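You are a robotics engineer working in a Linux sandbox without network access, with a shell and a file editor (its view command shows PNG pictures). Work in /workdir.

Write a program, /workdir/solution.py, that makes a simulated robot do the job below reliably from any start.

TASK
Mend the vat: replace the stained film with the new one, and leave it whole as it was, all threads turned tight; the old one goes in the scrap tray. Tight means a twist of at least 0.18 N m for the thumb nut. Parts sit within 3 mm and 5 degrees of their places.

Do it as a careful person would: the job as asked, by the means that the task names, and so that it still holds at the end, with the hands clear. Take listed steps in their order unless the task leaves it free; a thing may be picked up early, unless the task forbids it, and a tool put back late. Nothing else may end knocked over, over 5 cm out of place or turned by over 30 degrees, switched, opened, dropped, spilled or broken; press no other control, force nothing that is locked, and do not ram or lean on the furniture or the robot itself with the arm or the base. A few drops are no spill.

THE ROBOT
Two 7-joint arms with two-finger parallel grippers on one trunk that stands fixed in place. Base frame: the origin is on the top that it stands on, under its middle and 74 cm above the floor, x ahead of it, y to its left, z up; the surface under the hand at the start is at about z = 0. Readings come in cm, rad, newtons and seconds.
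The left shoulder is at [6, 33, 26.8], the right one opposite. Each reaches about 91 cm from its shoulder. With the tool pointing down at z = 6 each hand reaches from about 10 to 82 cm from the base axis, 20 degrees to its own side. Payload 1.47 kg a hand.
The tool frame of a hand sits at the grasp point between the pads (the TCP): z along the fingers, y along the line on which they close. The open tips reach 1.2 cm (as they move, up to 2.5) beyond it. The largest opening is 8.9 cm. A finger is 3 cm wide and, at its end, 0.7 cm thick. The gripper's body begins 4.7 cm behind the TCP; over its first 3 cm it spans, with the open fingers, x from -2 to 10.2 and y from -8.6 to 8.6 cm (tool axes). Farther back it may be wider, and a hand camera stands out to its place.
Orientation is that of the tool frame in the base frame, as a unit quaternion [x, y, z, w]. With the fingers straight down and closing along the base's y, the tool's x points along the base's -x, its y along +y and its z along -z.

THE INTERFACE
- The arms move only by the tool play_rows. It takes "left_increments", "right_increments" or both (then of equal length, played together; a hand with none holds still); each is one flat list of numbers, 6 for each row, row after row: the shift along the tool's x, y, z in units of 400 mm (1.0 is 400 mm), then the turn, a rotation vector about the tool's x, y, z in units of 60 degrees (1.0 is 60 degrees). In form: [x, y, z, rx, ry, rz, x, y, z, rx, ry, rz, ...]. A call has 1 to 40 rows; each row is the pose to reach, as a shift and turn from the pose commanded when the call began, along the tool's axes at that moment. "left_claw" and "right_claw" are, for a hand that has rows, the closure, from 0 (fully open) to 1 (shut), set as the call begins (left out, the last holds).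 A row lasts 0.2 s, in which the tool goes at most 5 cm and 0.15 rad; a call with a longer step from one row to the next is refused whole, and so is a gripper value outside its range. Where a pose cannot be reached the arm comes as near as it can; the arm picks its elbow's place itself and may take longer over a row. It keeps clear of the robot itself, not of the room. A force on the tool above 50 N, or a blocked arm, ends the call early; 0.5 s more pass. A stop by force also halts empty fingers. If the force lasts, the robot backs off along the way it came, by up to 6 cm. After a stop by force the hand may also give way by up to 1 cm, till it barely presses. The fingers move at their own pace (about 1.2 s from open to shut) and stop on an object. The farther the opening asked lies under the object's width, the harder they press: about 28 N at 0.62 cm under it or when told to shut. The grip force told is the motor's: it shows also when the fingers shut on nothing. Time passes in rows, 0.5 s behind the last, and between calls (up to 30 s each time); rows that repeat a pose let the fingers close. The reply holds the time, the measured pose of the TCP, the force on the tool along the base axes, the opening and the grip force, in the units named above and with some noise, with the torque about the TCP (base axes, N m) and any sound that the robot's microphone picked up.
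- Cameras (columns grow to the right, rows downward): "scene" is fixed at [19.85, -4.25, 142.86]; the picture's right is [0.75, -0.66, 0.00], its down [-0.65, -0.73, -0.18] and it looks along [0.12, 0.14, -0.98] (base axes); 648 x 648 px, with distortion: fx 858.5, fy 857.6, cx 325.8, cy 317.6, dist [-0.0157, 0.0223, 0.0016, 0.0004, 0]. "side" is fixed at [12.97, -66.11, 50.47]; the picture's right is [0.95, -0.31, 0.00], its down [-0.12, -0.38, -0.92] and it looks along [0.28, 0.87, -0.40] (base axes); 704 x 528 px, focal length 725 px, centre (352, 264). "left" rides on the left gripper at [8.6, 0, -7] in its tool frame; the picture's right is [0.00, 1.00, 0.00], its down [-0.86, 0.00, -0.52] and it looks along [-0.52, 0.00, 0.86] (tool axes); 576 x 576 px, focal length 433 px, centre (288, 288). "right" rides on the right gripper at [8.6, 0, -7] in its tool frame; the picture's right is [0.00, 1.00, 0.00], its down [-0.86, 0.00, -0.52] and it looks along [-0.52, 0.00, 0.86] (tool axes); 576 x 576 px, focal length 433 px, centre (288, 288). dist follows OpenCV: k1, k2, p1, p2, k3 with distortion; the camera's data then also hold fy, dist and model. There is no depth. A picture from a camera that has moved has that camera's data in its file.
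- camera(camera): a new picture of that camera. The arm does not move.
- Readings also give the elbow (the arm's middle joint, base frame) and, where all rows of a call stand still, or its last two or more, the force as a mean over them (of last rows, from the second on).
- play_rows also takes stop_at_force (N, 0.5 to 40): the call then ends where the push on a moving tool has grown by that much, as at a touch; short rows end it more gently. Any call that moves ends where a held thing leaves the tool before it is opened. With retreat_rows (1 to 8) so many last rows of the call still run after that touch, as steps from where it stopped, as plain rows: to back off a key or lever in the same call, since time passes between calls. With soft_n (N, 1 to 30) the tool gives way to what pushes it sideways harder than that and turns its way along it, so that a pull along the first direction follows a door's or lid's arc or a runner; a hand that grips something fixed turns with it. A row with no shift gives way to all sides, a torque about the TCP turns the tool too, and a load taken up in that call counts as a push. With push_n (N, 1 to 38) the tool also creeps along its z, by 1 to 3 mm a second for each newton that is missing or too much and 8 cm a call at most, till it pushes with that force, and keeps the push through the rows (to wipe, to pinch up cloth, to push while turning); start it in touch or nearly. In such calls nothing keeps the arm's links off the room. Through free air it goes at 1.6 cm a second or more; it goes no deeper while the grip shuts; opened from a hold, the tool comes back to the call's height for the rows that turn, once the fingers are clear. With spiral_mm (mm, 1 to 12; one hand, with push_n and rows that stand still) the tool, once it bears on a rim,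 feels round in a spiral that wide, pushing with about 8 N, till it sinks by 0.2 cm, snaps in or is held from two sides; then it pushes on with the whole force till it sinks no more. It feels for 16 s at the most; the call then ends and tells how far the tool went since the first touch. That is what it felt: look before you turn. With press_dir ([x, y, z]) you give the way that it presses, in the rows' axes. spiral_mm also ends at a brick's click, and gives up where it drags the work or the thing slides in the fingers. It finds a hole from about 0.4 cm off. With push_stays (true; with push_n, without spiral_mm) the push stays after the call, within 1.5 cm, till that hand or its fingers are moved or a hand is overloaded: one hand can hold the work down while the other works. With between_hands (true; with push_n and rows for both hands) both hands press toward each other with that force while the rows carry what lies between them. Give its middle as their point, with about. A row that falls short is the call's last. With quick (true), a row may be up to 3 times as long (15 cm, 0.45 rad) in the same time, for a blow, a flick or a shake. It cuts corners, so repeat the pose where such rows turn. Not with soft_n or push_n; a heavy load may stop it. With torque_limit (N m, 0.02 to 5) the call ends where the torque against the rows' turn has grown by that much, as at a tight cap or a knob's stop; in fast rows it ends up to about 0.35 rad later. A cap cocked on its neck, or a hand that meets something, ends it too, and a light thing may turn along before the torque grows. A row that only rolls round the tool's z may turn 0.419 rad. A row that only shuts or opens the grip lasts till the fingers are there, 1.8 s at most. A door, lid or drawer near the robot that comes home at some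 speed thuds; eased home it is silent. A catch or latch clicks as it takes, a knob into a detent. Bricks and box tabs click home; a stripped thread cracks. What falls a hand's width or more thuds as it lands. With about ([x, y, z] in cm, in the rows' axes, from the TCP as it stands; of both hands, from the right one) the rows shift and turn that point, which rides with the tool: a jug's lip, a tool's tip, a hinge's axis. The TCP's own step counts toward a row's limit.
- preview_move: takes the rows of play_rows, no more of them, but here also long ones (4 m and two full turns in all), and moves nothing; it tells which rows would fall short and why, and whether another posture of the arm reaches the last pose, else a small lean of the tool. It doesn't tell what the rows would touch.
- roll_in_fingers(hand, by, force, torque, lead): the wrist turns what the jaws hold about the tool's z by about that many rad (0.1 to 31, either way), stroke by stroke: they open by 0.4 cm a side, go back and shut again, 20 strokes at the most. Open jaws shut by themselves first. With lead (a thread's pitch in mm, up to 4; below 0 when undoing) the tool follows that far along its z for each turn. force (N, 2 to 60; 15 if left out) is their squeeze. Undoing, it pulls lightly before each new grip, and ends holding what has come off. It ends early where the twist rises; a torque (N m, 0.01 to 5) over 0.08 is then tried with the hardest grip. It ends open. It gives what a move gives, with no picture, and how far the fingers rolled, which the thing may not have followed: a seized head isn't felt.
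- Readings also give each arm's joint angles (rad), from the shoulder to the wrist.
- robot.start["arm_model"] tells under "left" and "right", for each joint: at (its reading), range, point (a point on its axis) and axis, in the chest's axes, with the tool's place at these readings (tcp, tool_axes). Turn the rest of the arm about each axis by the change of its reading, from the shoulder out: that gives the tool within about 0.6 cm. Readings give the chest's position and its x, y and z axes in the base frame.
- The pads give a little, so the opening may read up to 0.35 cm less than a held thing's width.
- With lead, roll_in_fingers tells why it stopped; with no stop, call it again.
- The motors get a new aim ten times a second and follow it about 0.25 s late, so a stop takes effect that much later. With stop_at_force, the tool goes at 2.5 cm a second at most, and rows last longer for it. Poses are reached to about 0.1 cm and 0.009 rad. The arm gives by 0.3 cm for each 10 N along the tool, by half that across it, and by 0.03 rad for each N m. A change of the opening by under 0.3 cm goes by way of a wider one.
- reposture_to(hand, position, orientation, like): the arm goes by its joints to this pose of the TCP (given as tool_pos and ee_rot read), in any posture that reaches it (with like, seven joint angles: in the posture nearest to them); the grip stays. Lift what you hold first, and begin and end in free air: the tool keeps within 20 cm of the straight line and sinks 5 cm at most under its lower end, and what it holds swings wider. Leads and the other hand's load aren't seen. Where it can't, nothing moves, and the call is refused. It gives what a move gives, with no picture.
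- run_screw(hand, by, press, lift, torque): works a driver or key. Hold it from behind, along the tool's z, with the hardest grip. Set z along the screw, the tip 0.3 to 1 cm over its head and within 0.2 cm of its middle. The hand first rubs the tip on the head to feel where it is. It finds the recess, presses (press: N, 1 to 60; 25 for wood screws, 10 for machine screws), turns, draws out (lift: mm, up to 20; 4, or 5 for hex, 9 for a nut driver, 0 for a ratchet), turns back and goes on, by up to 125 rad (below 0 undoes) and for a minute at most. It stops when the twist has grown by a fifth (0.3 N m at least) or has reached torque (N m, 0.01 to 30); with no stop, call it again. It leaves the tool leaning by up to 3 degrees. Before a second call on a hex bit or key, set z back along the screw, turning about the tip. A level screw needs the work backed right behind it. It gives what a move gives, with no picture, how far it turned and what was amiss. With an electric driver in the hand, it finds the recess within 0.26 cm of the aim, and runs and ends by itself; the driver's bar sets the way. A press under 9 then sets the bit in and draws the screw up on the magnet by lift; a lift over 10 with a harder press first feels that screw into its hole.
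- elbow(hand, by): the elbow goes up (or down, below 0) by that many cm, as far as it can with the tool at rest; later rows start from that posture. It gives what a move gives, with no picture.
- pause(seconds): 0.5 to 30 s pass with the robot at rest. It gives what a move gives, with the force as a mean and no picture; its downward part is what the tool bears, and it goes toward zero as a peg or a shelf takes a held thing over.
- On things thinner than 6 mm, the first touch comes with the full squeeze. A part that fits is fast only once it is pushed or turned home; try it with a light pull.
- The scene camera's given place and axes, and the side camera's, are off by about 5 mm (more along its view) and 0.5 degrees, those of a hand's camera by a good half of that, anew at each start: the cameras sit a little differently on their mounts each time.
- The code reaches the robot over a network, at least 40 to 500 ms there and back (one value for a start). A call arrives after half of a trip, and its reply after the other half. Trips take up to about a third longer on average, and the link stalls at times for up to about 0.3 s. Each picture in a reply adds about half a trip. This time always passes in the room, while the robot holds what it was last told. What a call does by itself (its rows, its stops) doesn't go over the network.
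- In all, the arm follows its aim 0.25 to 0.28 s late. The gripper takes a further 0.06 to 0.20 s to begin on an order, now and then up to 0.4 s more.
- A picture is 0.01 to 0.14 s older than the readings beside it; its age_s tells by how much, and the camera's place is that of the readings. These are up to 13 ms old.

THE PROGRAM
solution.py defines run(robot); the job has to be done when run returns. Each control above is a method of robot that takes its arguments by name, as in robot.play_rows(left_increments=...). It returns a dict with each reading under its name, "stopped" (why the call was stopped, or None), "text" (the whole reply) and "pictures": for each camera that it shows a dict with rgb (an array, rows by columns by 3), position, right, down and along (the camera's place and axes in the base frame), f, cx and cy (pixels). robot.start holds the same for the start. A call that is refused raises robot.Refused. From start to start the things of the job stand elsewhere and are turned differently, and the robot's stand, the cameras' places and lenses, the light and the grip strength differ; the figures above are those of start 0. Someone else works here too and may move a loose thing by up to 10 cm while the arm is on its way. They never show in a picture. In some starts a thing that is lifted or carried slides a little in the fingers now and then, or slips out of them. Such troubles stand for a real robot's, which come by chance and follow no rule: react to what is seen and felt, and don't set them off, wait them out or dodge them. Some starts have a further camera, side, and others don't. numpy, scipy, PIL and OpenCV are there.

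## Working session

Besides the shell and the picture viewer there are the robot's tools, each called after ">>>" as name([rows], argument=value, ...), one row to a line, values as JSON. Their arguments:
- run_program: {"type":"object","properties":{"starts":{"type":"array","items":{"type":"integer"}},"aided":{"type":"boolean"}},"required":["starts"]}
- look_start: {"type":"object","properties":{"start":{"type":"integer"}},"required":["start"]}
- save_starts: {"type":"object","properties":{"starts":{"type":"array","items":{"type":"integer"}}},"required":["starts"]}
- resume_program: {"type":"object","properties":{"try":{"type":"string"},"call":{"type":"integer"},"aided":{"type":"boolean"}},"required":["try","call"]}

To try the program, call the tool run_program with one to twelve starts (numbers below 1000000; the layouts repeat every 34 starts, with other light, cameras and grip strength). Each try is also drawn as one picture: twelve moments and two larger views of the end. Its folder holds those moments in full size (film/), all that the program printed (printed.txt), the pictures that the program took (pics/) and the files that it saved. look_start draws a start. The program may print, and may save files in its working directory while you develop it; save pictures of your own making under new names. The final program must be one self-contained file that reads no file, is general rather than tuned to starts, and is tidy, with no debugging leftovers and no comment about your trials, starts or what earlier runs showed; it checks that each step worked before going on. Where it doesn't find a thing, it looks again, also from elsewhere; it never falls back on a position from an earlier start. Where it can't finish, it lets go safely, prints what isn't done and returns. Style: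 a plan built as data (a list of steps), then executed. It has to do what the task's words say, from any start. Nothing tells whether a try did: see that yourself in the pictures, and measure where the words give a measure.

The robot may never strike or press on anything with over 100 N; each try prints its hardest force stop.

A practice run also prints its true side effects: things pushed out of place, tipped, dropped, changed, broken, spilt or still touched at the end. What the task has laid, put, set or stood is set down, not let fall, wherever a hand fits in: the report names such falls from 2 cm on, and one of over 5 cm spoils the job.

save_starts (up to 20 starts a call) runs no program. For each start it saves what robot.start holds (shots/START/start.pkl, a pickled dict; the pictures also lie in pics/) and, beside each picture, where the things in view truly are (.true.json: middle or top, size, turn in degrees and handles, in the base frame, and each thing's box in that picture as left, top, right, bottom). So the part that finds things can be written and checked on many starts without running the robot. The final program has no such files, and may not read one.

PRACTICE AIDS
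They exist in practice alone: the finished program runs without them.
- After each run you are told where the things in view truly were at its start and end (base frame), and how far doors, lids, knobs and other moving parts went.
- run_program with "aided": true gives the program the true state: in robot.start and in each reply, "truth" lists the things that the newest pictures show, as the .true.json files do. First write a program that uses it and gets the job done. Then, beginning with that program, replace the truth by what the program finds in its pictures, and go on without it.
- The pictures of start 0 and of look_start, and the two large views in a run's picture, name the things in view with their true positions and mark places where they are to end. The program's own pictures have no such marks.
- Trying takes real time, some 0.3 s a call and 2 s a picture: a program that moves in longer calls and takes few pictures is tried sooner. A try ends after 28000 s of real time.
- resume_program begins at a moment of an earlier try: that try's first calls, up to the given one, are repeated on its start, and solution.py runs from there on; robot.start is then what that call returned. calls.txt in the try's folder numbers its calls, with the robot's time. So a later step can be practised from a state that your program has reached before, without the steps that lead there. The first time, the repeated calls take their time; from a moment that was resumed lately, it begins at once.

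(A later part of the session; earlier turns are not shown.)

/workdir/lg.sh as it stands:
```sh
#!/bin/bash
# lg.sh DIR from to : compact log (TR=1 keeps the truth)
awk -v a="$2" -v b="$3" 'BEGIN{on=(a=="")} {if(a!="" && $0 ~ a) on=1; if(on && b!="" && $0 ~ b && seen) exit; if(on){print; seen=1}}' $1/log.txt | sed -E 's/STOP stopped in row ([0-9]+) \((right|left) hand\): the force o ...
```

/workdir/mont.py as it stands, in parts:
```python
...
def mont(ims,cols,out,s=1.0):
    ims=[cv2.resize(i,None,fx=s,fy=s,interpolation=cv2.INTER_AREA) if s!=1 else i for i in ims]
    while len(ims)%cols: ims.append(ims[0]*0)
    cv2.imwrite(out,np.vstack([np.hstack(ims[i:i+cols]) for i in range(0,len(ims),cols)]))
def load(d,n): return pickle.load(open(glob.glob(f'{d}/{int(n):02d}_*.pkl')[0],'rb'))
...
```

```bash
cd /workdir && TR=1 W=220 ./lg.sh runs/022_start3 | tail -12; echo; TR=1 W=220 ./lg.sh runs/020_start8 "STEP screw the first" | head -14; cat src/c_vision.py
```

```text
sight foot <24.78 -17.47 0.00 y115.4 t0.0> m0.74 n819 c0.93
search <28.65 -22.64 0.00 y119.8 t0.0> m0.20 n928 c0.51
312.0 r play6  p [32.97,-30.95,8.61] psi -0.11 tilt 0.3 F [-0.2,0.2,-1.0] T [-0.02,-0.02,0.0] op 2.70/22 J [0.3,-0.2,0.2]
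[pic 18 right] foot 24.8 -17.5 0.0 y-64; new 33.7 -43.0 0.0 y11; seal 24.8 -17.5 1.8 y-64; wall 24.8 -17.5 2.7 y-64; nut 11.0 -9.9 0.0 y-98; nut 33.0 -31.0 3.9 y120; stained 24.8 -17.5 0.9 y-64; tray 34.6 9.5 0.0 y0
held second nut <32.94 -31.02 3.93 y-0.1 t0.4> m0.49 n127 c0.80 (0.05 -0.00 -0.02 | 0.04 0.36 0.00)
314.8 r play7 force=4.0 p [33.12,-30.93,5.46] psi -0.11 tilt 0.3 F [-0.6,0.1,0.8] T [-0.01,-0.01,-0.03] op 2.70/22 J [0.3,-0.3,0.2]
317.4 r play14 force=2.0 p [33.11,-30.95,4.73] psi -0.12 tilt 0.7 F [-0.9,0.3,-0.5] T [0.03,0.0,-0.02] op 2.70/22 J [0.3,-0.3,0.2] TOUCH r9
318.9 r play1 claw=0.55 p [33.13,-30.94,4.72] psi -0.12 tilt 0.7 F [-0.2,0.2,0.4] T [-0.01,0.0,-0.02] op 3.98/0 J [0.3,-0.3,0.2]
320.6 r play4  p [33.14,-30.97,13.61] psi 0.00 tilt 0.6 F [-0.5,1.0,0.3] T [0.03,0.02,-0.02] op 3.98/0 J [0.3,-0.2,0.2]
[pic 19 right] foot 24.8 -17.5 0.0 y-64; new 33.7 -43.0 0.0 y11; seal 24.8 -17.5 1.8 y-64; wall 24.8 -17.5 2.7 y-64; nut 11.0 -9.9 0.0 y-98; nut 33.1 -30.9 0.0 y120; stained 24.8 -17.5 0.9 y-64; tray 34.6 9.5 0.0 y0
sight second nut <33.11 -30.97 0.00 y-0.1 t0.0> m0.54 n124 c0.66
search <33.12 -30.97 0.00 y-0.0 t0.0> m0.53 n124 c0.66

STEP screw the first nut tight
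sweep first nut 17.24 right [-2.9,2.9]
583.1 r play10 claw=0.55 p [31.87,-0.02,13.65] psi 45.18 tilt 0.3 F [0.4,-1.0,0.4] T [-0.01,0.0,-0.03] op 3.92/0 J [1.3,-0.4,0.1]
[pic 50 right] foot 23.2 -10.5 0.0 y-80; new 23.2 -10.6 0.9 y100; seal 23.2 -10.6 1.8 y-80; wall 23.3 -10.6 2.7 y-80; nut 32.0 -0.1 0.0 y30; nut 34.9 -25.8 0.0 y103; stained 24.4 13.4 0.4 y0; tray 24.6 14.5 0.0 y0
sight first nut <32.03 -0.07 0.00 y45.0 t0.0> m0.55 n121 c0.70
search <32.03 -0.07 0.00 y-0.0 t0.0> m0.56 n117 c0.66
TROUBLE the first nut is not where it was
585.0 r play1 claw=0.41 p [31.86,-0.03,13.65] psi 45.18 tilt 0.3 F [-0.4,0.9,-0.6] T [0.0,0.01,0.0] op 5.28/0 J [1.3,-0.4,0.1]
585.9 r play1 force=15.0 p [31.86,-0.03,13.65] psi 45.18 tilt 0.3 F [0.1,0.3,-0.1] T [0.04,0.0,0.02] op 5.28/0 J [1.3,-0.4,0.1]
588.1 r play6 claw=0.0 p [31.37,-1.22,25.89] psi 51.44 tilt 25.9 F [-0.8,0.4,-0.3] T [0.01,0.0,0.0] op 8.84/0 J [1.3,-0.4,0.3]
[pic 51 right] foot 23.2 -10.5 0.0 y-80; new 23.2 -10.6 0.9 y100; seal 23.2 -10.6 1.8 y-80; wall 23.3 -10.6 2.7 y-80; nut 32.0 -0.1 0.0 y30; nut 34.9 -25.8 0.0 y103; stained 24.4 13.4 0.4 y0; tray 24.6 14.5 0.0 y0
sight first nut <32.02 -0.03 0.00 y45.0 t0.0> m0.83 n110 c0.96
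sweep first nut 17.24 right [-2.9,2.9]
590.7 r play6 claw=0.55 p [32.06,0.12,13.48] psi 45.03 tilt 0.2 F [-0.5,-0.1,0.6] T [-0.03,0.01,-0.05] op 3.97/0 J [1.4,-0.5,0.1]
# ---------------------------------------------------------------- seeing

Fit = namedtuple("Fit", "pose matched seen coloured")


def colour_masks(rgb):
    """For each colour of the things, and for the bare table, how well each pixel shows it, from 0 to 1."""
    image = cv2.GaussianBlur(rgb.astype(np.float32), (0, 0), 0.8)
    pixels = image[::4, ::4].reshape(-1, 3)
    plain = pixels[(np.ptp(pixels, axis=1) < 0.3 * pixels.max(axis=1)) & (pixels.min(axis=1) > 60)]
    table = np.median(plain if len(plain) > 200 else pixels, axis=0) + 1
    r, g, b = np.moveaxis(image / table, 2, 0)
    level = np.maximum(np.maximum(r, g), b)
    scale = level + 0.08

    def ramp(value, low, high):
        return np.clip((value - low) / (high - low), 0, 1)

    chroma = (level - np.minimum(np.minimum(r, g), b)) / scale
    warm = ramp(g / (r + 1e-3), 0.5, 0.62) * ramp((g - b) / scale, 0.04, 0.1) * ramp((r - g) / scale, 0.02, 0.06)
    soft = cv2.GaussianBlur(np.log(level + 0.1), (0, 0), 1.2)
    slope = np.hypot(*np.gradient(soft))
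    return {
        "table": ramp(-slope, -0.022, -0.012) * ramp(-chroma, -0.12, -0.08) * ramp(level, 0.45, 0.55),
        "blue": ramp((b - r) / scale, 0.15, 0.3) * ramp((b - g) / scale, 0.06, 0.14),
        "red": ramp((r - np.maximum(g, b)) / scale, 0.25, 0.42),
        "green": ramp((g - np.maximum(r, b)) / scale, 0.08, 0.18),
        "brown": warm * ramp(chroma, 0.12, 0.2),
        "brass": warm * ramp((g - b) / scale, 0.25, 0.4),
        "black": ramp(-level, -0.68, -0.55) * ramp(-chroma, -0.32, -0.2),
        "grey": ramp(level, 0.35, 0.5) * ramp(-chroma, -0.22, -0.14),
    }


class View:
    """One picture, with the pose of its camera and of the fingers. Veils let edges through, but not colours."""

    def __init__(self, picture, mount=None, tool=None, opening=None, veils=()):
        self.rgb = np.asarray(picture["rgb"])[:, :, :3]
        self.image = cv2.GaussianBlur(self.rgb.astype(np.float32), (0, 0), 0.7)
        axes = np.column_stack([picture[key] for key in ("right", "down", "along")])
        self.given = pose(picture["position"], Rotation.from_matrix(axes).as_rotvec())
        self.camera = self.given if mount is None else self.given @ mount
        self.focal = np.array([picture["f"], picture.get("fy", picture["f"])], float)
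        self.centre = np.array([picture["cx"], picture["cy"]], float) - 0.5
        self.dist = np.array(picture.get("dist", np.zeros(5)), float)
        self.veils = veils
        self.fingers = [] if tool is None else [(tool, finger_boxes(opening))]
        self.colours = colour_masks(self.rgb)

    @property
    def eye(self):
        return self.camera[:3, 3]

    def project(self, points):
        """Pixels of these points; those behind the camera or far beside it go far out of the picture."""
        local = apply(inverse(self.camera), points)
        xy = local[..., :2] / np.maximum(local[..., 2:], 1e-3)
        x, y = np.moveaxis(np.clip(xy, -1.5, 1.5), -1, 0)
        k1, k2, p1, p2, k3 = self.dist
        r2 = x * x + y * y
        gain = 1 + r2 * (k1 + r2 * (k2 + r2 * k3))
        bent = np.stack([x * gain + 2 * p1 * x * y + p2 * (r2 + 2 * x * x),
                         y * gain + p1 * (r2 + 2 * y * y) + 2 * p2 * x * y], axis=-1)
        return np.where(((r2 < 2) & (local[..., 2] > 1))[..., None], bent * self.focal + self.centre, -1e4)

    def inside(self, pixels, border=4):
        size = np.array(self.rgb.shape[1::-1])
        return np.all((pixels > border) & (pixels < size - 1 - border), axis=-1)

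    def visible(self, points, solids=()):
        """Which points lie in the picture and behind none of the solids, given as (pose, boxes)."""
        clear = self.inside(self.project(points))
        for T, boxes in itertools.chain(solids, self.fingers):
            back = inverse(T)
            eye = apply(back, self.eye)
            ray = apply(back, points[clear]) - eye
            ray = np.where(np.abs(ray) < 1e-9, 1e-9, ray)[:, None]
            middle, half = boxes[:, :3] - eye, boxes[:, 3:] - np.minimum(boxes[:, 3:] / 2, 0.06)
            a, b = (middle - half) / ray, (middle + half) / ray
            enter, leave = np.minimum(a, b).max(axis=2), np.maximum(a, b).min(axis=2)
            clear[clear] = ~np.any((enter < leave) & (enter < 1) & (leave > 0), axis=1)
        return clear

    def sample(self, image, pixels):
        pixels = pixels.astype(np.float32)
        return cv2.remap(image, pixels[..., 0], pixels[..., 1], cv2.INTER_LINEAR)

    def shades(self, colour, points, solids=()):
        """How well each of the visible ones among these points shows the colour."""
        points = points[self.visible(points, [*solids, *self.veils])]
        return self.sample(self.colours[colour], self.project(points)[None])[0] if len(points) else np.zeros(0)

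    def match_edges(self, shape, T, solids, reach):
        """For the visible edge points: the point, its normal in the picture, the distance in pixels
        to the nearest picture edge within reach, and the strength of that edge (0 where there is none)."""
        edges = shape.outline(apply(inverse(T), self.eye))
        points, directions = apply(T, edges[:, :3]), edges[:, 3:] @ T[:3, :3].T
        shown = self.visible(points, [(T, shape.boxes), *solids])
        points, directions = points[shown], directions[shown]
        if not len(points):
            return points, np.zeros((0, 2)), np.zeros(0), np.zeros(0)
        pixels = self.project(points)
        along = self.project(points + 0.01 * directions) - pixels
        along /= np.linalg.norm(along, axis=1, keepdims=True) + 1e-12
        normals = along[:, ::-1] * (1, -1)
        steps = np.arange(-reach - 1, reach + 1.01, 0.5)
        across = pixels[:, None] + steps[None, :, None] * normals[:, None]
        profile = sum(self.sample(self.image, across + k * along[:, None]) for k in (-1.5, 0, 1.5)) / 3
        slope = np.linalg.norm(profile[:, 2:] - profile[:, :-2], axis=2)
        left, here, right = slope[:, :-2], slope[:, 1:-1], slope[:, 2:]
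        steps = steps[2:-2]
        peaks = (here >= left) & (here > right) & (here > 4)
        appeal = peaks * np.minimum(here, 40) * np.exp(-0.5 * (steps / (0.6 * reach)) ** 2)
        rows, best = np.arange(len(points)), appeal.argmax(axis=1)
        left, here, right = left[rows, best], here[rows, best], right[rows, best]
        offsets = steps[best] + 0.25 * (left - right) / np.minimum(left - 2 * here + right, -1e-6)
        found = peaks[rows, best]
        return points, normals, np.where(found, offsets, 0), found * np.minimum(here / 25, 1)

    def edge_rows(self, shape, T, solids, reach):
        """Weighted least-squares rows that tie the thing's pose (columns 0 to 5) and the camera's
        mount (columns 6 to 11) to the picture's edges (column 12)."""
        points, normals, offsets, strength = self.match_edges(shape, T, solids, reach)
        local = apply(inverse(self.camera), points)
        pull = normals * self.focal / local[:, 2:]
        pull = np.column_stack([pull, -np.sum(pull * local[:, :2], axis=1) / local[:, 2]])
        in_base = pull @ self.camera[:3, :3].T
        rows = np.hstack([in_base, np.cross(points - T[:3, 3], in_base), -pull, -np.cross(local, pull),
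                          offsets[:, None]])
        weights = strength / (1 + (offsets / (0.3 * reach)) ** 2)
        return rows * np.sqrt(weights)[:, None]


LYING = np.array([3, 3, 1e-3, 1e-4, 1e-4, 0.3])
LOOSE = np.array([3, 3, 1.0, 0.15, 0.15, 0.3])
MOUNT_SPREAD = np.array([0.3, 0.3, 0.4, 0.006, 0.006, 0.006])
REACHES = (10, 8, 6, 4, 3, 2, 2, 2)


def nudged(T, step):
    """The pose shifted by step[:3] and turned about its own origin by step[3:]."""
    return pose(T[:3, 3] + step[:3], step[3:]) @ pose(-T[:3, 3]) @ T


def step_between(A, B):
    """The step that nudges pose A to pose B."""
    return np.concatenate([B[:3, 3] - A[:3, 3], turn_of(B @ inverse(A))])


def judge(views, shape, T, solids):
    """The share of the visible edges that the pictures show, their number, and how well the colours show."""
    matches = [view.match_edges(shape, T, solids, 2) for view in views]
    good = np.concatenate([(strength > 0) & (np.abs(offsets) < 1.2) for _, _, offsets, strength in matches])
    solids = [(T, shape.boxes), *solids]
    shades = np.concatenate([view.shades(colour, apply(T, points), solids)
                             for colour, points in shape.skins for view in views])
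    return Fit(T, good.sum() / (len(good) + 5), len(good), shades.sum() / (len(shades) + 1))


def fit_shape(views, shape, guess, solids=(), spread=LYING, reaches=REACHES, axes=np.eye(3)):
    """The pose near the guess at which the shape's edges lie on those of the pictures.
    `spread` tells how far each shift and turn, along `axes`, may be expected to be from the guess."""
    T = guess
    prior = np.kron(np.eye(2), axes.T) / np.asarray(spread)[:, None]
    for reach in reaches:
        rows = np.vstack([view.edge_rows(shape, T, solids, reach) for view in views])
        A = np.vstack([rows[:, :6], prior])
        b = np.concatenate([rows[:, 12], -prior @ step_between(guess, T)])
        T = nudged(T, np.linalg.lstsq(A, b, rcond=None)[0])
    return judge(views, shape, T, solids)


def best_fit(views, shape, guesses, solids=(), spread=LYING, axes=np.eye(3), enough=0.72):
    """The fit from the first guess that matches well enough, or else the best one."""
    fits = []
    for guess in guesses:
        fits.append(fit_shape(views, shape, guess, solids, spread, axes=axes))
        if fits[-1].matched > enough:
            break
    return max(fits, key=lambda fit: merit(fit, shape))


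def fit_mount(views, shape, poses):
    """How the hand camera sits on its mount, and the pose of a shape that stood still on the table.
    `poses` tells where each of the views shows the shape if the camera sits as given."""
    T, mount = at_height(levelled(poses[0]), 0), np.zeros(6)
    start, prior = T, np.diag(1 / np.concatenate([[3, 3, 0.1, 1e-3, 1e-3, 0.3], MOUNT_SPREAD]))
    for reach in (3, 6, 4, 3, 2, 2, 2):
        blocks = [view.edge_rows(shape, seen, (), reach) for view, seen in zip(views, poses)]
        for rows, seen in zip(blocks, poses):
            rows[:, 12] += rows[:, :6] @ step_between(T, seen)
        rows = np.vstack(blocks)
        so_far = np.concatenate([step_between(start, T), mount])
        step = np.linalg.lstsq(np.vstack([rows[:, :12], prior]), np.concatenate([rows[:, 12], -prior @ so_far]),
                               rcond=None)[0]
        T, mount = nudged(T, step[:6]), mount + step[6:]
        poses = [T] * len(views)
        for view in views:
            view.camera = view.given @ pose(mount[:3], mount[3:])
    return pose(mount[:3], mount[3:]), T


def grid(low, high, cell):
    """Points on the table, indexed by x and y."""
    x, y = np.meshgrid(np.arange(low[0], high[0], cell), np.arange(low[1], high[1], cell), indexing="ij")
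    return np.stack([x, y, 0 * x], axis=-1)


def gather(layer, offsets, weights, border):
    """For each cell of a padded layer, the weighted mean of the layer at these offsets from it."""
    rows, columns = np.array(layer.shape) - 2 * border
    total = np.zeros((rows, columns), np.float32)
    for (i, j), weight in zip(np.round(offsets[:, :2]).astype(int) + border, weights / len(offsets)):
        cv2.scaleAdd(layer[i:i + rows, j:j + columns], float(weight), total, total)
    return total


def propose(view, shape, z, solids, count=3, cell=0.25):
    """Level poses at height z for which the picture shows something like the shape's top face."""
    coarse = grid((-4, -76), (68, 76), 4 * cell) + (z + shape.top) * UP
    shown = view.visible(coarse.reshape(-1, 3), solids).reshape(coarse.shape[:2])
    if shown.sum() < 20:
        return []
    i, j, rows, columns = cv2.boundingRect(shown.T.astype(np.uint8))
    shown = np.kron(shown[i:i + rows, j:j + columns], np.ones((4, 4)))
    points = coarse[i, j] + grid((0, 0), np.array(shown.shape) * cell, cell)
    pixels = view.project(points)
    border = int(np.linalg.norm(shape.half) / cell) + 5

    def layer(values):
        return np.pad(cv2.GaussianBlur((values * shown).astype(np.float32), (0, 0), 0.8), border)

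    gx, gy = np.gradient(view.sample(view.image, pixels), axis=(0, 1))
    xx, xy, yy = [np.sum(a * b, axis=2) for a, b in ((gx, gx), (gx, gy), (gy, gy))]
    weight = view.inside(pixels) / (xx + yy + 60)
    cosine, sine = layer((xx - yy) * weight), layer(2 * xy * weight)
    skins = [(layer(view.sample(view.colours[colour], pixels)), skin[::1 + len(skin) // 30])
             for colour, skin in shape.skins if abs(skin[0, 2] - shape.top) < 0.1]
    face = shape.edges[(np.abs(shape.edges[:, 2] - shape.top) < 0.1) & (shape.edges[:, 5] == 0)]
    face = face[::1 + len(face) // 90]
    yaws = np.radians(np.arange(0, 180, 3)) if shape.half[0] > shape.half[1] else [0.0]
    scores = []
    for yaw in yaws:
        turn = flat(0, 0, 0, yaw)
        edge, twice = apply(turn, face[:, :3]) / cell, 2 * (yaw + np.arctan2(face[:, 4], face[:, 3]))
        score = gather(cosine, edge, -np.cos(twice), border) + gather(sine, edge, -np.sin(twice), border)
        for shades, skin in skins:
            score *= gather(shades, apply(turn, skin) / cell, np.ones(len(skin)), border) + 0.05
        scores.append(score)
    best, which = np.max(scores, axis=0), np.argmax(scores, axis=0)
    found, least = [], max(0.01, 0.5 * best.max())
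    while len(found) < count and best.max() > least:
        at = np.unravel_index(best.argmax(), best.shape)
        found.append(flat(*points[at][:2], z, yaws[which[at]]))
        best[np.linalg.norm(points - points[at], axis=2) < 0.7] = 0
    return found


def merit(fit, shape):
    """How surely a fit shows the shape, from 0 to 1."""
    return fit.matched * fit.coloured * min(1.0, fit.seen / (0.2 * len(shape.edges)))


def search(views, shape, heights, solids=(), spread=LYING, allowed=lambda T: True):
    """The best fit of the shape at any allowed pose in one of the pictures, or None."""
    fits = [fit_shape([view], shape, guess, solids, spread)
            for view in views for z in heights for guess in propose(view, shape, z, solids) if allowed(guess)]
    return max(fits, key=lambda fit: merit(fit, shape) + 0.2 * fit.seen / len(shape.edges), default=None)
```

```bash
cd /workdir && cat dev.py mont.py; TR=1 W=250 ./lg.sh runs/020_start0 "STEP screw the first" | head -60
```

```text
import glob,pickle,sys,os
for f in sorted(glob.glob('/workdir/src/[a-z]_*.py')): exec(compile(open(f).read(),f,'exec'))
from mont import mont,load
np.set_printoptions(precision=3,suppress=True,linewidth=200)
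def toolpose(p,q): return pose(p,Rotation.from_quat(q).as_rotvec())
def vw(d,n,mount=None):
    o=load(d,n); v=View(o['pic'],mount,toolpose(o['p'],o['q']),o['op']); v.truth=o['truth']; return v
TN={'foot':'vat foot','seal':'seal frame','wall':'vat wall','new film':'new film','stained film':'stained film','tray':'scrap tray'}
def tpose(truth,name,k=0):
    t=[t for t in truth if t['name']==TN.get(name,'thumb nut') and 'centre' in t][k]
    return flat(t['centre'][0],t['centre'][1],t['foot_top_z'][0],np.radians(t['yaw']))
def desc(T): return '%.3f %.3f %.3f yaw %.2f tilt %.2f'%(*T[:3,3],np.degrees(yaw_of(T)),np.degrees(min(tilt_of(T),np.pi-tilt_of(T))))
def overlay(v,items,scale=1,crop=None):
    im=cv2.resize(v.rgb[:,:,::-1].copy(),None,fx=scale,fy=scale,interpolation=cv2.INTER_CUBIC)
    for shape,T,solids in items:
        p,n,o,s=v.match_edges(shape,T,solids,2)
        for q,oo,ss in zip(v.project(p),o,s):
            cv2.circle(im,tuple(np.round(((q+0.5)*scale-0.5)*16).astype(int)),12,(0,255,0) if ss>0 and abs(oo)<1.2 else (255,0,255),-1,cv2.LINE_AA,4)
    return im
import pickle,cv2,numpy as np,glob,sys
def mont(ims,cols,out,s=1.0):
    ims=[cv2.resize(i,None,fx=s,fy=s,interpolation=cv2.INTER_AREA) if s!=1 else i for i in ims]
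    while len(ims)%cols: ims.append(ims[0]*0)
    cv2.imwrite(out,np.vstack([np.hstack(ims[i:i+cols]) for i in range(0,len(ims),cols)]))
def load(d,n): return pickle.load(open(glob.glob(f'{d}/{int(n):02d}_*.pkl')[0],'rb'))
if __name__=='__main__':
    d=sys.argv[1]; ims=[]
    for n in sys.argv[4:]:
        im=load(d,n)['pic']['rgb'][:,:,::-1].copy(); cv2.putText(im,n,(5,25),0,0.8,(0,0,255),2); ims.append(im)
    mont(ims,int(sys.argv[2]),'v/a.jpg',float(sys.argv[3]))
```

```bash
cd /workdir && grep -nE "STEP|TROUBLE" runs/020_start7/log.txt | head -40; TR=1 W=300 ./lg.sh runs/020_start7 | grep -E "^\[pic" | cut -c1-260 | sed -E 's/(foot|seal|wall|tray|stained) [^;]*;? ?//g' | sed -n 14,50p
```

```text
1:STEP look over the table
17:STEP make room round the vat
18:STEP take off the first nut
73:STEP take off the second nut
114:STEP take off the wall
136:STEP take off the seal
158:STEP look at the scrap tray
163:STEP lay the stained film in the scrap tray
186:STEP put on the new film
196:TROUBLE the fingers did not close on the new film
203:TROUBLE the new film has moved
246:STEP put on the seal
283:STEP put on the wall
321:STEP screw the first nut tight
378:STEP screw the second nut tight
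384:TROUBLE the second nut is not where it was
400:TROUBLE the second nut is not where it was
412:TROUBLE the second nut is not where it was
424:TROUBLE the second nut is not where it was
436:TROUBLE the second nut is not where it was
452:TROUBLE the second nut is not where it was
464:TROUBLE the second nut is not where it was
476:TROUBLE the second nut is not where it was
[pic 14 right] new 24.0 -36.9 0.0 y9; nut 17.0 8.0 0.0 y71; nut 22.4 -16.3 3.6 y-83; 
[pic 15 right] new 24.0 -36.9 0.0 y9; nut 17.0 8.0 0.0 y71; nut 22.2 -16.1 6.7 y79 t1; 
[pic 16 right] new 24.0 -36.9 0.0 y9; nut 17.0 8.0 0.0 y71; nut 28.9 -22.1 4.0 y-44 t1; 
[pic 17 right] new 24.0 -36.9 0.0 y9; nut 17.0 8.0 0.0 y71; nut 29.0 -22.1 0.0 y-45; 
[pic 18 right] new 24.0 -36.9 0.0 y9; nut 17.0 8.0 0.0 y71; nut 29.0 -22.1 0.0 y-45; 
[pic 19 right] new 24.0 -36.9 0.0 y9; nut 17.0 8.0 0.0 y71; nut 29.0 -22.1 0.0 y-45; 
[pic 20 right] new 24.0 -36.9 0.0 y9; nut 17.0 8.0 0.0 y71; nut 29.0 -22.1 0.0 y-45; 
[pic 21 right] new 24.0 -36.9 0.0 y9; nut 17.0 8.0 0.0 y71; nut 29.0 -22.1 0.0 y-45; 
[pic 22 right] new 24.0 -36.9 0.0 y9; nut 17.0 8.0 0.0 y71; nut 29.0 -22.1 0.0 y-45; 
[pic 23 right] new 24.0 -36.9 0.0 y9; nut 17.0 8.0 0.0 y71; nut 29.0 -22.1 0.0 y-45; 
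[pic 24 right] new 24.0 -36.9 0.0 y9; nut 17.0 8.0 0.0 y71; nut 29.0 -22.1 0.0 y-45; 
[pic 25 right] new 24.0 -36.9 0.0 y9; nut 17.0 8.0 0.0 y71; nut 29.0 -22.1 0.0 y-45; 
[pic 26 right] new 24.0 -36.9 0.0 y9; nut 17.0 8.0 0.0 y71; nut 29.0 -22.1 0.0 y-45; 
[pic 27 right] new 24.0 -36.9 0.0 y9; nut 17.0 8.0 0.0 y71; nut 29.0 -22.1 0.0 y-45; 
[pic 28 right] new 24.0 -36.9 0.0 y9; nut 17.0 8.0 0.0 y71; nut 29.0 -22.1 0.0 y-45; 
[pic 29 right] new 24.0 -36.9 0.0 y9; nut 17.0 8.0 0.0 y71; nut 29.0 -22.1 0.0 y-45; 
[pic 30 right] new 24.0 -36.9 0.0 y9; nut 17.0 8.0 0.0 y71; nut 29.0 -22.1 0.0 y-45; 
[pic 31 right] new 24.0 -36.9 0.0 y9; nut 17.0 8.0 0.0 y71; nut 29.0 -22.1 0.0 y-45; 
[pic 32 right] new 21.6 -29.9 0.0 y34; nut 17.0 8.0 0.0 y71; nut 29.0 -22.1 0.0 y-45; 
[pic 33 right] new 21.6 -29.9 0.0 y34; nut 17.0 8.0 0.0 y71; nut 29.0 -22.1 0.0 y-45; 
[pic 34 right] new 21.6 -29.9 0.0 y34; nut 17.0 8.0 0.0 y71; nut 29.0 -22.1 0.0 y-45; 
[pic 35 right] new 21.8 -29.9 1.8 y34 t11; nut 17.0 8.0 0.0 y71; nut 28.4 -21.2 -0.9 y-13 t75; 
[pic 36 right] new 20.9 -7.4 4.5 y99 t7; nut 17.0 8.0 0.0 y71; nut 28.4 -21.2 -0.9 y-13 t75; 
[pic 37 right] new 21.1 -7.5 0.9 y98; nut 17.0 8.0 0.0 y71; nut 28.4 -21.2 -0.9 y-13 t75; 
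[pic 38 right] new 21.1 -7.5 0.9 y98; nut 17.0 8.0 0.0 y71; nut 28.4 -21.2 -0.9 y-13 t75; 
[pic 39 right] new 21.1 -7.5 0.9 y98; nut 17.0 8.0 0.0 y71; nut 28.4 -21.2 -0.9 y-13 t75; 
[pic 40 right] new 21.1 -7.5 0.9 y98; nut 17.0 8.0 0.0 y71; nut 28.4 -21.2 -0.9 y-13 t75; 
[pic 41 right] new 21.1 -7.5 0.9 y98; nut 17.0 8.0 0.0 y71; nut 28.4 -21.2 -0.9 y-13 t75; 
[pic 42 right] new 21.1 -7.5 0.9 y98; nut 17.0 8.0 0.0 y71; nut 28.4 -21.2 -0.9 y-13 t75; 
[pic 43 right] new 21.1 -7.5 0.9 y98; nut 17.0 8.0 0.0 y71; nut 28.4 -21.2 -0.9 y-13 t75; 
[pic 44 right] new 21.1 -7.5 0.9 y98; nut 17.0 8.0 0.0 y71; nut 28.4 -21.2 -0.9 y-13 t75; 
[pic 45 right] new 21.1 -7.5 0.9 y99; nut 17.0 8.0 0.0 y71; nut 28.4 -21.2 -0.9 y-13 t75; 
[pic 46 right] new 21.1 -7.5 0.9 y99; nut 17.0 8.0 0.0 y71; nut 28.4 -21.2 -0.9 y-13 t75; 
[pic 47 right] new 21.1 -7.5 0.9 y99; nut 16.9 8.0 1.7 y71 t1; nut 28.4 -21.2 -0.9 y-13 t75; 
[pic 48 right] new 21.1 -7.5 0.9 y99; nut 19.7 1.5 6.6 y72 t1; nut 28.4 -21.2 -0.9 y-13 t75; 
[pic 49 right] new 20.8 -7.5 0.9 y96; nut 19.9 1.4 3.6 y-25; nut 28.4 -21.2 -0.9 y-13 t75; 
[pic 50 right] new 20.8 -7.5 0.9 y96; nut 19.9 1.4 3.6 y-5; nut 28.4 -21.2 -0.9 y-13 t75; 
```

```bash
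cd /workdir && TR=1 W=250 ./lg.sh runs/020_start7 "STEP put on the new film" "STEP put on the seal" | head -48; grep -nE "STEP|TROUBLE" runs/020_start0/log.txt
```

```text
STEP put on the new film
343.9 r play18 claw=0.73 p [26.16,-41.02,11.42] psi 8.49 tilt 0.4 F [-0.4,0.4,-0.1] T [0.01,0.02,0.01] op 2.43/0 J [-0.0,-0.4,-0.2]
[pic 31 right] foot 21.1 -7.4 0.0 y-82; new 24.0 -36.9 0.0 y9; seal 42.1 -33.0 0.0 y100; wall 37.0 -9.0 0.0 y-80; nut 17.0 8.0 0.0 y71; nut 29.0 -22.1 0.0 y-45; stained 34.2 15.5 0.4 y-180
sight new film <23.93 -36.85 0.00 y8.6 t0.0> m0.90 n433 c0.98
345.2 r play2  p [26.39,-40.75,8.74] psi 8.95 tilt 0.1 F [0.1,-0.8,0.9] T [0.0,0.04,0.0] op 2.43/0 J [-0.0,-0.5,-0.2]
348.2 r play12 force=4.0 p [26.5,-40.94,3.04] psi 8.60 tilt 0.1 F [0.2,-0.4,0.2] T [0.0,-0.03,0.02] op 2.43/0 J [-0.0,-0.5,-0.2]
349.3 r play2  p [26.28,-40.81,2.81] psi 8.60 tilt 0.1 F [0.1,-0.7,0.2] T [-0.03,0.02,0.02] op 2.43/0 J [-0.0,-0.5,-0.2]
350.3 r play2  p [26.42,-40.86,2.81] psi 8.60 tilt 0.1 F [-0.3,-0.9,0.6] T [0.02,-0.02,0.0] op 2.43/0 J [-0.0,-0.5,-0.2]
351.3 r play2  p [26.3,-40.8,2.71] psi 8.60 tilt 0.1 F [0.0,0.0,0.1] T [-0.01,-0.01,0.01] op 2.43/0 J [-0.0,-0.5,-0.2]
352.5 r play1 claw=1.0 p [26.29,-40.8,2.71] psi 8.60 tilt 0.4 F [0.3,-0.3,-0.3] T [0.01,0.0,-0.02] op 0.00/22 J [-0.0,-0.5,-0.2]
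TROUBLE the fingers did not close on the new film
353.7 r play1 claw=0.74 p [26.29,-40.8,2.71] psi 8.60 tilt 0.4 F [-0.4,0.7,0.9] T [0.01,-0.02,0.0] op 2.31/0 J [-0.0,-0.5,-0.2]
358.1 r play19 force=15.0 p [26.43,-40.81,11.94] psi 8.60 tilt 0.4 F [0.1,0.2,0.5] T [0.02,0.02,0.01] op 2.31/0 J [-0.0,-0.4,-0.2]
359.9 r play3 claw=0.73 p [26.32,-40.82,11.87] psi 8.60 tilt 0.3 F [-0.3,-0.4,0.0] T [-0.02,-0.01,-0.02] op 2.37/0 J [-0.0,-0.4,-0.2]
[pic 32 right] foot 21.1 -7.4 0.0 y-82; new 21.6 -29.9 0.0 y34; seal 42.1 -33.0 0.0 y100; wall 37.0 -9.0 0.0 y-80; nut 17.0 8.0 0.0 y71; nut 29.0 -22.1 0.0 y-45; stained 34.2 15.5 0.4 y-180
sight new film <24.16 -36.91 0.00 y10.7 t0.0> m0.06 n435 c0.15
search <21.53 -29.87 0.00 y33.8 t0.0> m0.95 n257 c0.98
TROUBLE the new film has moved
361.7 r play1 claw=0.59 p [26.32,-40.82,11.87] psi 8.60 tilt 0.3 F [-0.4,-0.4,-0.4] T [0.0,0.01,0.01] op 3.68/0 J [-0.0,-0.4,-0.2]
362.6 r play1 force=15.0 p [26.28,-40.72,12.0] psi 8.60 tilt 0.3 F [0.3,-0.2,0.2] T [-0.02,0.0,0.0] op 3.71/0 J [-0.0,-0.4,-0.2]
364.9 r play8 claw=0.0 p [30.28,-28.12,24.2] psi 11.25 tilt 2.6 F [0.2,0.0,0.1] T [0.02,0.0,0.02] op 8.87/0 J [0.3,-0.1,0.1]
[pic 33 right] foot 21.1 -7.4 0.0 y-82; new 21.6 -29.9 0.0 y34; seal 42.1 -33.0 0.0 y100; wall 37.0 -9.0 0.0 y-80; nut 17.0 8.0 0.0 y71; nut 29.0 -22.1 0.0 y-45; stained 34.2 15.5 0.4 y-180
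sight new film <21.54 -29.90 0.00 y33.9 t0.0> m0.97 n470 c0.98
367.1 r play6 claw=0.73 p [27.56,-31.04,11.82] psi 33.83 tilt 0.2 F [-0.9,0.1,-0.7] T [0.02,-0.01,0.0] op 2.33/0 J [0.3,-0.3,-0.3]
[pic 34 right] foot 21.1 -7.4 0.0 y-82; new 21.6 -29.9 0.0 y34; seal 42.1 -33.0 0.0 y100; wall 37.0 -9.0 0.0 y-80; nut 17.0 8.0 0.0 y71; nut 29.0 -22.1 0.0 y-45; stained 34.2 15.5 0.4 y-180
sight new film <21.59 -29.87 0.00 y33.9 t0.0> m0.97 n416 c0.98
368.4 r play2  p [27.66,-30.91,8.73] psi 33.83 tilt 0.2 F [-0.9,0.0,-0.1] T [-0.01,-0.05,0.01] op 2.33/0 J [0.3,-0.3,-0.3]
371.4 r play12 force=4.0 p [27.63,-30.97,3.15] psi 33.83 tilt 0.5 F [-0.1,0.5,0.0] T [-0.02,0.02,0.03] op 2.33/0 J [0.3,-0.3,-0.3]
372.5 r play2  p [27.6,-31.08,2.82] psi 34.30 tilt 0.1 F [-0.4,0.1,0.2] T [0.0,0.01,-0.04] op 2.33/0 J [0.3,-0.3,-0.3]
373.5 r play2  p [27.7,-30.96,2.72] psi 33.83 tilt 0.1 F [0.0,-0.6,0.3] T [0.0,0.02,0.0] op 2.33/0 J [0.3,-0.3,-0.3]
374.9 r play1 claw=1.0 p [27.69,-30.96,2.73] psi 33.83 tilt 0.3 F [0.7,0.8,-0.7] T [0.0,0.0,-0.01] op 0.97/27 J [0.3,-0.3,-0.3]
377.7 r play11 force=9.0 p [27.71,-30.97,7.69] psi 33.61 tilt 0.8 F [-1.5,0.7,-2.8] T [0.12,-0.41,-0.12] op 1.10/27 J [0.3,-0.3,-0.3]
[pic 35 right] foot 21.1 -7.4 0.0 y-82; new 21.8 -29.9 1.8 y34 t11; seal 42.1 -33.0 0.0 y100; wall 37.0 -9.0 0.0 y-80; nut 17.0 8.0 0.0 y71; nut 28.4 -21.2 -0.9 y-13 t75; stained 34.2 15.5 0.4 y-180
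held new film <21.85 -29.70 4.24 y33.8 t6.7> m0.62 n305 c0.72 (0.25 -0.01 0.67 | -2.30 5.70 -0.00)
385.5 r play12  p [24.58,-2.18,9.41] psi 98.12 tilt 6.8 F [0.5,-1.4,-1.2] T [-0.06,-0.02,0.06] op 1.07/27 J [1.0,0.0,-0.7]
[pic 36 right] foot 21.1 -7.4 0.0 y-82; new 20.9 -7.4 4.5 y99 t7; seal 42.1 -33.0 0.0 y100; wall 37.0 -9.0 0.0 y-80; nut 17.0 8.0 0.0 y71; nut 28.4 -21.2 -0.9 y-13 t75; stained 34.2 15.5 0.4 y-180; tray 34.6 14.5 0.0 y0
held new film <20.85 -7.20 5.81 y98.4 t7.2> m0.77 n329 c0.98 (0.20 0.11 0.89 | -3.33 7.22 0.05)
sight foot <21.03 -7.32 0.00 y97.9 t0.0> m0.82 n307 c0.87
search <21.19 -7.27 0.00 y98.9 t0.0> m0.47 n304 c0.95
foot alone <21.03 -7.32 0.00 y97.9 t0.0> m0.82 n307 c0.87 (-0.00 0.00 0.00 | -0.00 -0.00 -0.00)
389.3 r play2  p [25.05,-1.97,8.21] psi 97.11 tilt 13.2 F [0.9,0.3,-0.3] T [0.04,-0.02,0.0] op 1.07/28 J [1.0,0.0,-0.6]
390.3 r play2  p [24.82,-1.98,8.18] psi 97.35 tilt 14.2 F [-0.7,0.4,-1.0] T [0.05,-0.02,0.0] op 1.07/28 J [1.0,0.0,-0.6]
391.3 r play2  p [24.92,-1.95,8.27] psi 96.95 tilt 13.7 F [-0.6,0.3,-0.6] T [0.02,-0.03,0.01] op 1.07/28 J [1.0,0.0,-0.6]
392.3 r play2  p [24.92,-1.87,8.16] psi 97.37 tilt 14.1 F [0.4,0.1,-0.6] T [0.02,0.0,0.0] op 1.07/27 J [1.0,0.0,-0.6]
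393.3 r play2  p [24.8,-1.92,8.21] psi 97.37 tilt 14.1 F [0.1,-0.5,-0.9] T [0.05,-0.02,0.03] op 1.07/28 J [1.0,0.0,-0.6]
394.3 r play2  p [24.91,-1.88,8.21] psi 96.94 tilt 13.3 F [1.1,-0.4,0.2] T [0.06,-0.03,-0.01] op 1.07/27 J [1.0,0.0,-0.6]
397.4 r play23 force=2.5 p [24.95,-1.89,7.01] psi 97.15 tilt 13.7 F [-0.3,0.7,-0.8] T [0.05,-0.02,-0.06] op 1.07/28 J [1.0,0.0,-0.6] TOUCH r12
402.4 r play22 push_n=2 p [24.83,-2.05,6.2] psi 97.14 tilt 13.8 F [0.5,1.7,0.1] T [0.07,0.05,-0.11] op 1.07/27 J [1.0,0.0,-0.6]
1:STEP look over the table
17:STEP make room round the vat
55:STEP take off the first nut
96:TROUBLE the left hand did not arrive: stopped in row 11 (left hand): the held thing left the tool; the commanded pose is now the measured one
110:TROUBLE the first nut has moved
121:TROUBLE the first nut is not where it was
139:TROUBLE the first nut does not lie in the fingers as it should
144:TROUBLE the first nut does not lie in the fingers as it should
149:TROUBLE the first nut does not lie in the fingers as it should
154:TROUBLE the first nut does not lie in the fingers as it should
159:TROUBLE the first nut does not lie in the fingers as it should
```

```bash
cd /workdir && sed -n '88,140p' runs/020_start0/log.txt | sed -E 's/(foot|seal|wall|tray|stained|new) [-0-9][^;]*;? ?//g; s/^ +//; s/, /,/g' | cut -c1-210
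```

```text
220.3 l play14 claw=0.81 p [29.35,32.34,9.06] psi 92.51 tilt 0.2 F [-0.2,-0.3,-0.2] T [0.0,-0.01,0.01] op 2.64/24 J [-0.2,0.3,1.5]  
222.0 l play5 force=3.0 p [29.36,32.33,9.61] psi 92.27 tilt 0.3 F [-0.5,0.4,0.0] T [-0.01,0.01,-0.01] op 2.64/24 J [-0.2,0.2,1.5]  
223.5 l play4 force=9.0 p [29.35,32.39,11.29] psi 92.27 tilt 0.3 F [0.0,-0.9,0.4] T [-0.04,0.0,0.01] op 2.64/24 J [-0.2,0.2,1.5]  
[pic 13 left] nut 29.4 32.4 6.5 y-149; nut 29.3 14.3 3.6 y-90; 
held first nut <29.41 32.42 6.57 y92.3 t0.9> m0.76 n123 c0.77 (0.04 0.08 0.00 | 0.10 0.88 0.00)
sight foot <29.38 23.27 0.00 y90.0 t0.0> m0.75 n502 c0.73
search <28.81 30.23 0.00 y82.0 t0.0> m0.07 n841 c0.54
227.4 l play21  p [30.8,20.41,11.38] psi 25.07 tilt 0.2 F [-0.2,1.0,0.4] T [0.01,0.0,-0.01] op 1.67/0 J [0.2,0.2,0.8] STOP stopped in row 11 (left hand): the held thing left the tool; the commanded pose is now 
TROUBLE the left hand did not arrive: stopped in row 11 (left hand): the held thing left the tool; the commanded pose is now the measured one
228.8 l play1 claw=0.67 p [30.75,20.45,11.33] psi 25.65 tilt 0.2 F [0.9,0.2,0.0] T [-0.02,-0.04,0.0] op 2.97/0 J [0.2,0.2,0.8]  
229.9 l play2 force=15.0 p [30.68,20.47,12.03] psi 25.65 tilt 0.2 F [0.4,-0.1,-0.5] T [0.0,-0.01,-0.03] op 2.97/0 J [0.2,0.2,0.8]  
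233.0 l play11 claw=0.0 p [29.76,20.86,25.72] psi -27.27 tilt 26.0 F [-0.6,-0.1,-0.1] T [-0.02,-0.01,0.01] op 8.84/0 J [0.5,-0.0,0.0]  
[pic 14 left] nut 30.4 22.7 0.1 y-138 t76; nut 29.3 14.3 3.6 y-90; 
sight first nut <31.32 20.10 1.71 y25.2 t5.6> m0.41 n102 c0.08
search <31.52 21.82 1.97 y-0.0 t1.9> m0.61 n102 c0.88
235.2 l play3 claw=0.0 p [28.39,23.73,25.8] psi -22.41 tilt 25.5 F [-0.3,0.3,0.5] T [0.01,0.03,0.0] op 8.84/0 J [0.4,-0.0,0.0]  
[pic 15 left] nut 30.4 22.7 0.1 y-138 t76; nut 29.3 14.3 3.6 y-90; 
sight foot <29.44 23.32 0.00 y90.0 t0.0> m0.85 n1534 c0.93
238.1 l play7 claw=0.55 p [31.13,21.83,15.72] psi -0.24 tilt 1.9 F [0.1,0.1,0.8] T [0.01,0.02,-0.02] op 4.01/0 J [0.3,0.1,0.4]  
[pic 16 left] nut 30.4 22.7 0.1 y-138 t76; nut 29.3 14.3 3.6 y-90; 
sight first nut <31.62 21.79 1.11 y-0.1 t8.7> m0.34 n114 c0.52
search <30.77 22.35 -0.76 y0.2 t7.7> m0.65 n79 c0.96
TROUBLE the first nut has moved
240.1 l play1 claw=0.4 p [31.12,21.84,15.7] psi -0.24 tilt 1.9 F [0.9,0.1,0.8] T [0.0,-0.04,0.0] op 5.26/0 J [0.3,0.1,0.4]  
241.0 l play1 force=15.0 p [31.12,21.84,15.7] psi -0.24 tilt 1.9 F [0.8,-0.9,0.8] T [-0.01,-0.01,-0.02] op 5.26/0 J [0.3,0.1,0.4]  
243.3 l play7 claw=0.0 p [29.6,22.98,25.81] psi -23.02 tilt 26.1 F [0.1,0.0,0.4] T [0.02,0.02,-0.01] op 8.91/0 J [0.4,-0.0,0.0]  
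[pic 17 left] nut 30.4 22.7 0.1 y-138 t76; nut 29.3 14.3 3.6 y-90; 
sight first nut <32.01 21.30 0.74 y1.9 t16.3> m0.60 n97 c0.72
search <31.38 21.95 1.39 y0.1 t1.7> m0.52 n107 c0.88
247.1 l play10 claw=0.55 p [31.18,22.13,14.31] psi 22.43 tilt 16.3 F [-0.1,-0.4,-0.4] T [0.01,-0.02,-0.03] op 3.94/0 J [0.3,0.0,0.6]  
[pic 18 left] nut 30.4 22.7 0.1 y-138 t76; nut 29.3 14.3 3.6 y-90; 
sight first nut <32.03 20.34 -0.15 y0.9 t33.5> m0.38 n86 c0.89
search <31.09 21.76 -0.87 y0.1 t4.0> m0.49 n73 c0.83
TROUBLE the first nut is not where it was
249.1 l play1 claw=0.41 p [31.2,22.12,14.33] psi 22.43 tilt 16.3 F [-0.4,0.4,0.4] T [0.01,-0.01,-0.01] op 5.24/0 J [0.3,0.0,0.6]  
249.9 l play1 force=15.0 p [31.2,22.12,14.33] psi 22.43 tilt 16.3 F [1.0,-0.4,0.2] T [0.0,0.0,0.01] op 5.24/0 J [0.3,0.0,0.6]  
252.9 l play10 claw=0.0 p [30.74,21.9,25.67] psi -24.37 tilt 25.7 F [-0.1,0.0,-1.0] T [-0.02,0.01,-0.01] op 8.86/0 J [0.4,-0.0,0.0]  
[pic 19 left] nut 30.4 22.7 0.1 y-138 t76; nut 29.3 14.3 3.6 y-90; 
sight first nut <32.82 20.77 1.42 y7.1 t29.9> m0.57 n117 c0.55
search <31.41 21.97 1.03 y0.1 t2.2> m0.57 n107 c0.91
256.0 l play8 claw=0.55 p [31.67,21.85,14.95] psi 0.10 tilt 2.3 F [0.0,0.1,-0.4] T [-0.03,-0.02,0.0] op 4.05/0 J [0.3,0.1,0.4]  
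[pic 20 left] nut 30.4 22.7 0.1 y-138 t76; nut 29.3 14.3 3.6 y-90; 
sight first nut <31.64 22.48 -0.22 y-0.8 t11.7> m0.60 n76 c0.96
search <29.43 14.31 3.65 y0.0 t0.4> m0.70 n137 c0.75
258.1 l play3  p [30.94,21.73,10.34] psi 0.45 tilt 11.4 F [0.8,-0.7,-0.8] T [0.0,0.0,0.01] op 4.05/0 J [0.3,0.3,0.6]  
261.2 l play12 force=4.0 p [30.92,21.76,4.75] psi 0.48 tilt 11.7 F [0.7,1.0,-0.5] T [-0.01,-0.01,0.02] op 4.05/0 J [0.2,0.4,0.7]  
262.3 l play2  p [31.06,21.77,4.45] psi 0.48 tilt 11.7 F [-0.1,0.5,-0.2] T [0.02,-0.02,-0.02] op 4.05/0 J [0.1,0.4,0.7]  
263.8 l play1 claw=0.82 p [31.05,21.78,4.46] psi 0.49 tilt 11.8 F [-0.1,0.3,-0.2] T [0.0,0.0,-0.01] op 2.80/27 J [0.1,0.4,0.7]  
265.8 l play6 force=9.0 p [31.06,21.76,7.27] psi 0.48 tilt 11.7 F [-0.8,-0.4,-0.7] T [0.03,0.01,0.0] op 2.80/27 J [0.2,0.3,0.7]  
[pic 21 left] nut 30.1 22.5 2.8 y-127 t75; nut 29.3 14.3 3.6 y-90; 
held first nut <30.95 22.46 2.54 y0.8 t9.0> m0.34 n134 c0.51 (-0.70 -0.01 -0.05 | -0.01 -10.51 0.00)
TROUBLE the first nut does not lie in the fingers as it should
272.1 l play10 force=15.0 p [31.09,21.83,11.98] psi 0.48 tilt 11.7 F [0.2,0.3,0.2] T [-0.01,0.03,0.02] op 2.80/27 J [0.3,0.3,0.6]  
```

```bash
cd /workdir && ls runs/020_start0/*.pkl | tail -12; python3 - <<'E'
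from mont import *
ims=[]
for d,n in (('runs/020_start0',17),('runs/020_start0',18),('runs/020_start0',19),('runs/020_start7',51),('runs/020_start7',52),('runs/022_start3',19)):
    im=load(d,n)['pic']['rgb'][:,:,::-1].copy(); cv2.putText(im,d[-3:]+' '+str(n),(5,25),0,0.8,(0,0,255),2); ims.append(im)
mont(ims,3,'v/a.jpg',0.9)
E
```

```text
runs/020_start0/15_left.pkl
runs/020_start0/16_left.pkl
runs/020_start0/17_left.pkl
runs/020_start0/18_left.pkl
runs/020_start0/19_left.pkl
runs/020_start0/20_left.pkl
runs/020_start0/21_left.pkl
runs/020_start0/22_left.pkl
runs/020_start0/23_left.pkl
runs/020_start0/24_left.pkl
runs/020_start0/25_left.pkl
runs/020_start0/26_left.pkl
```

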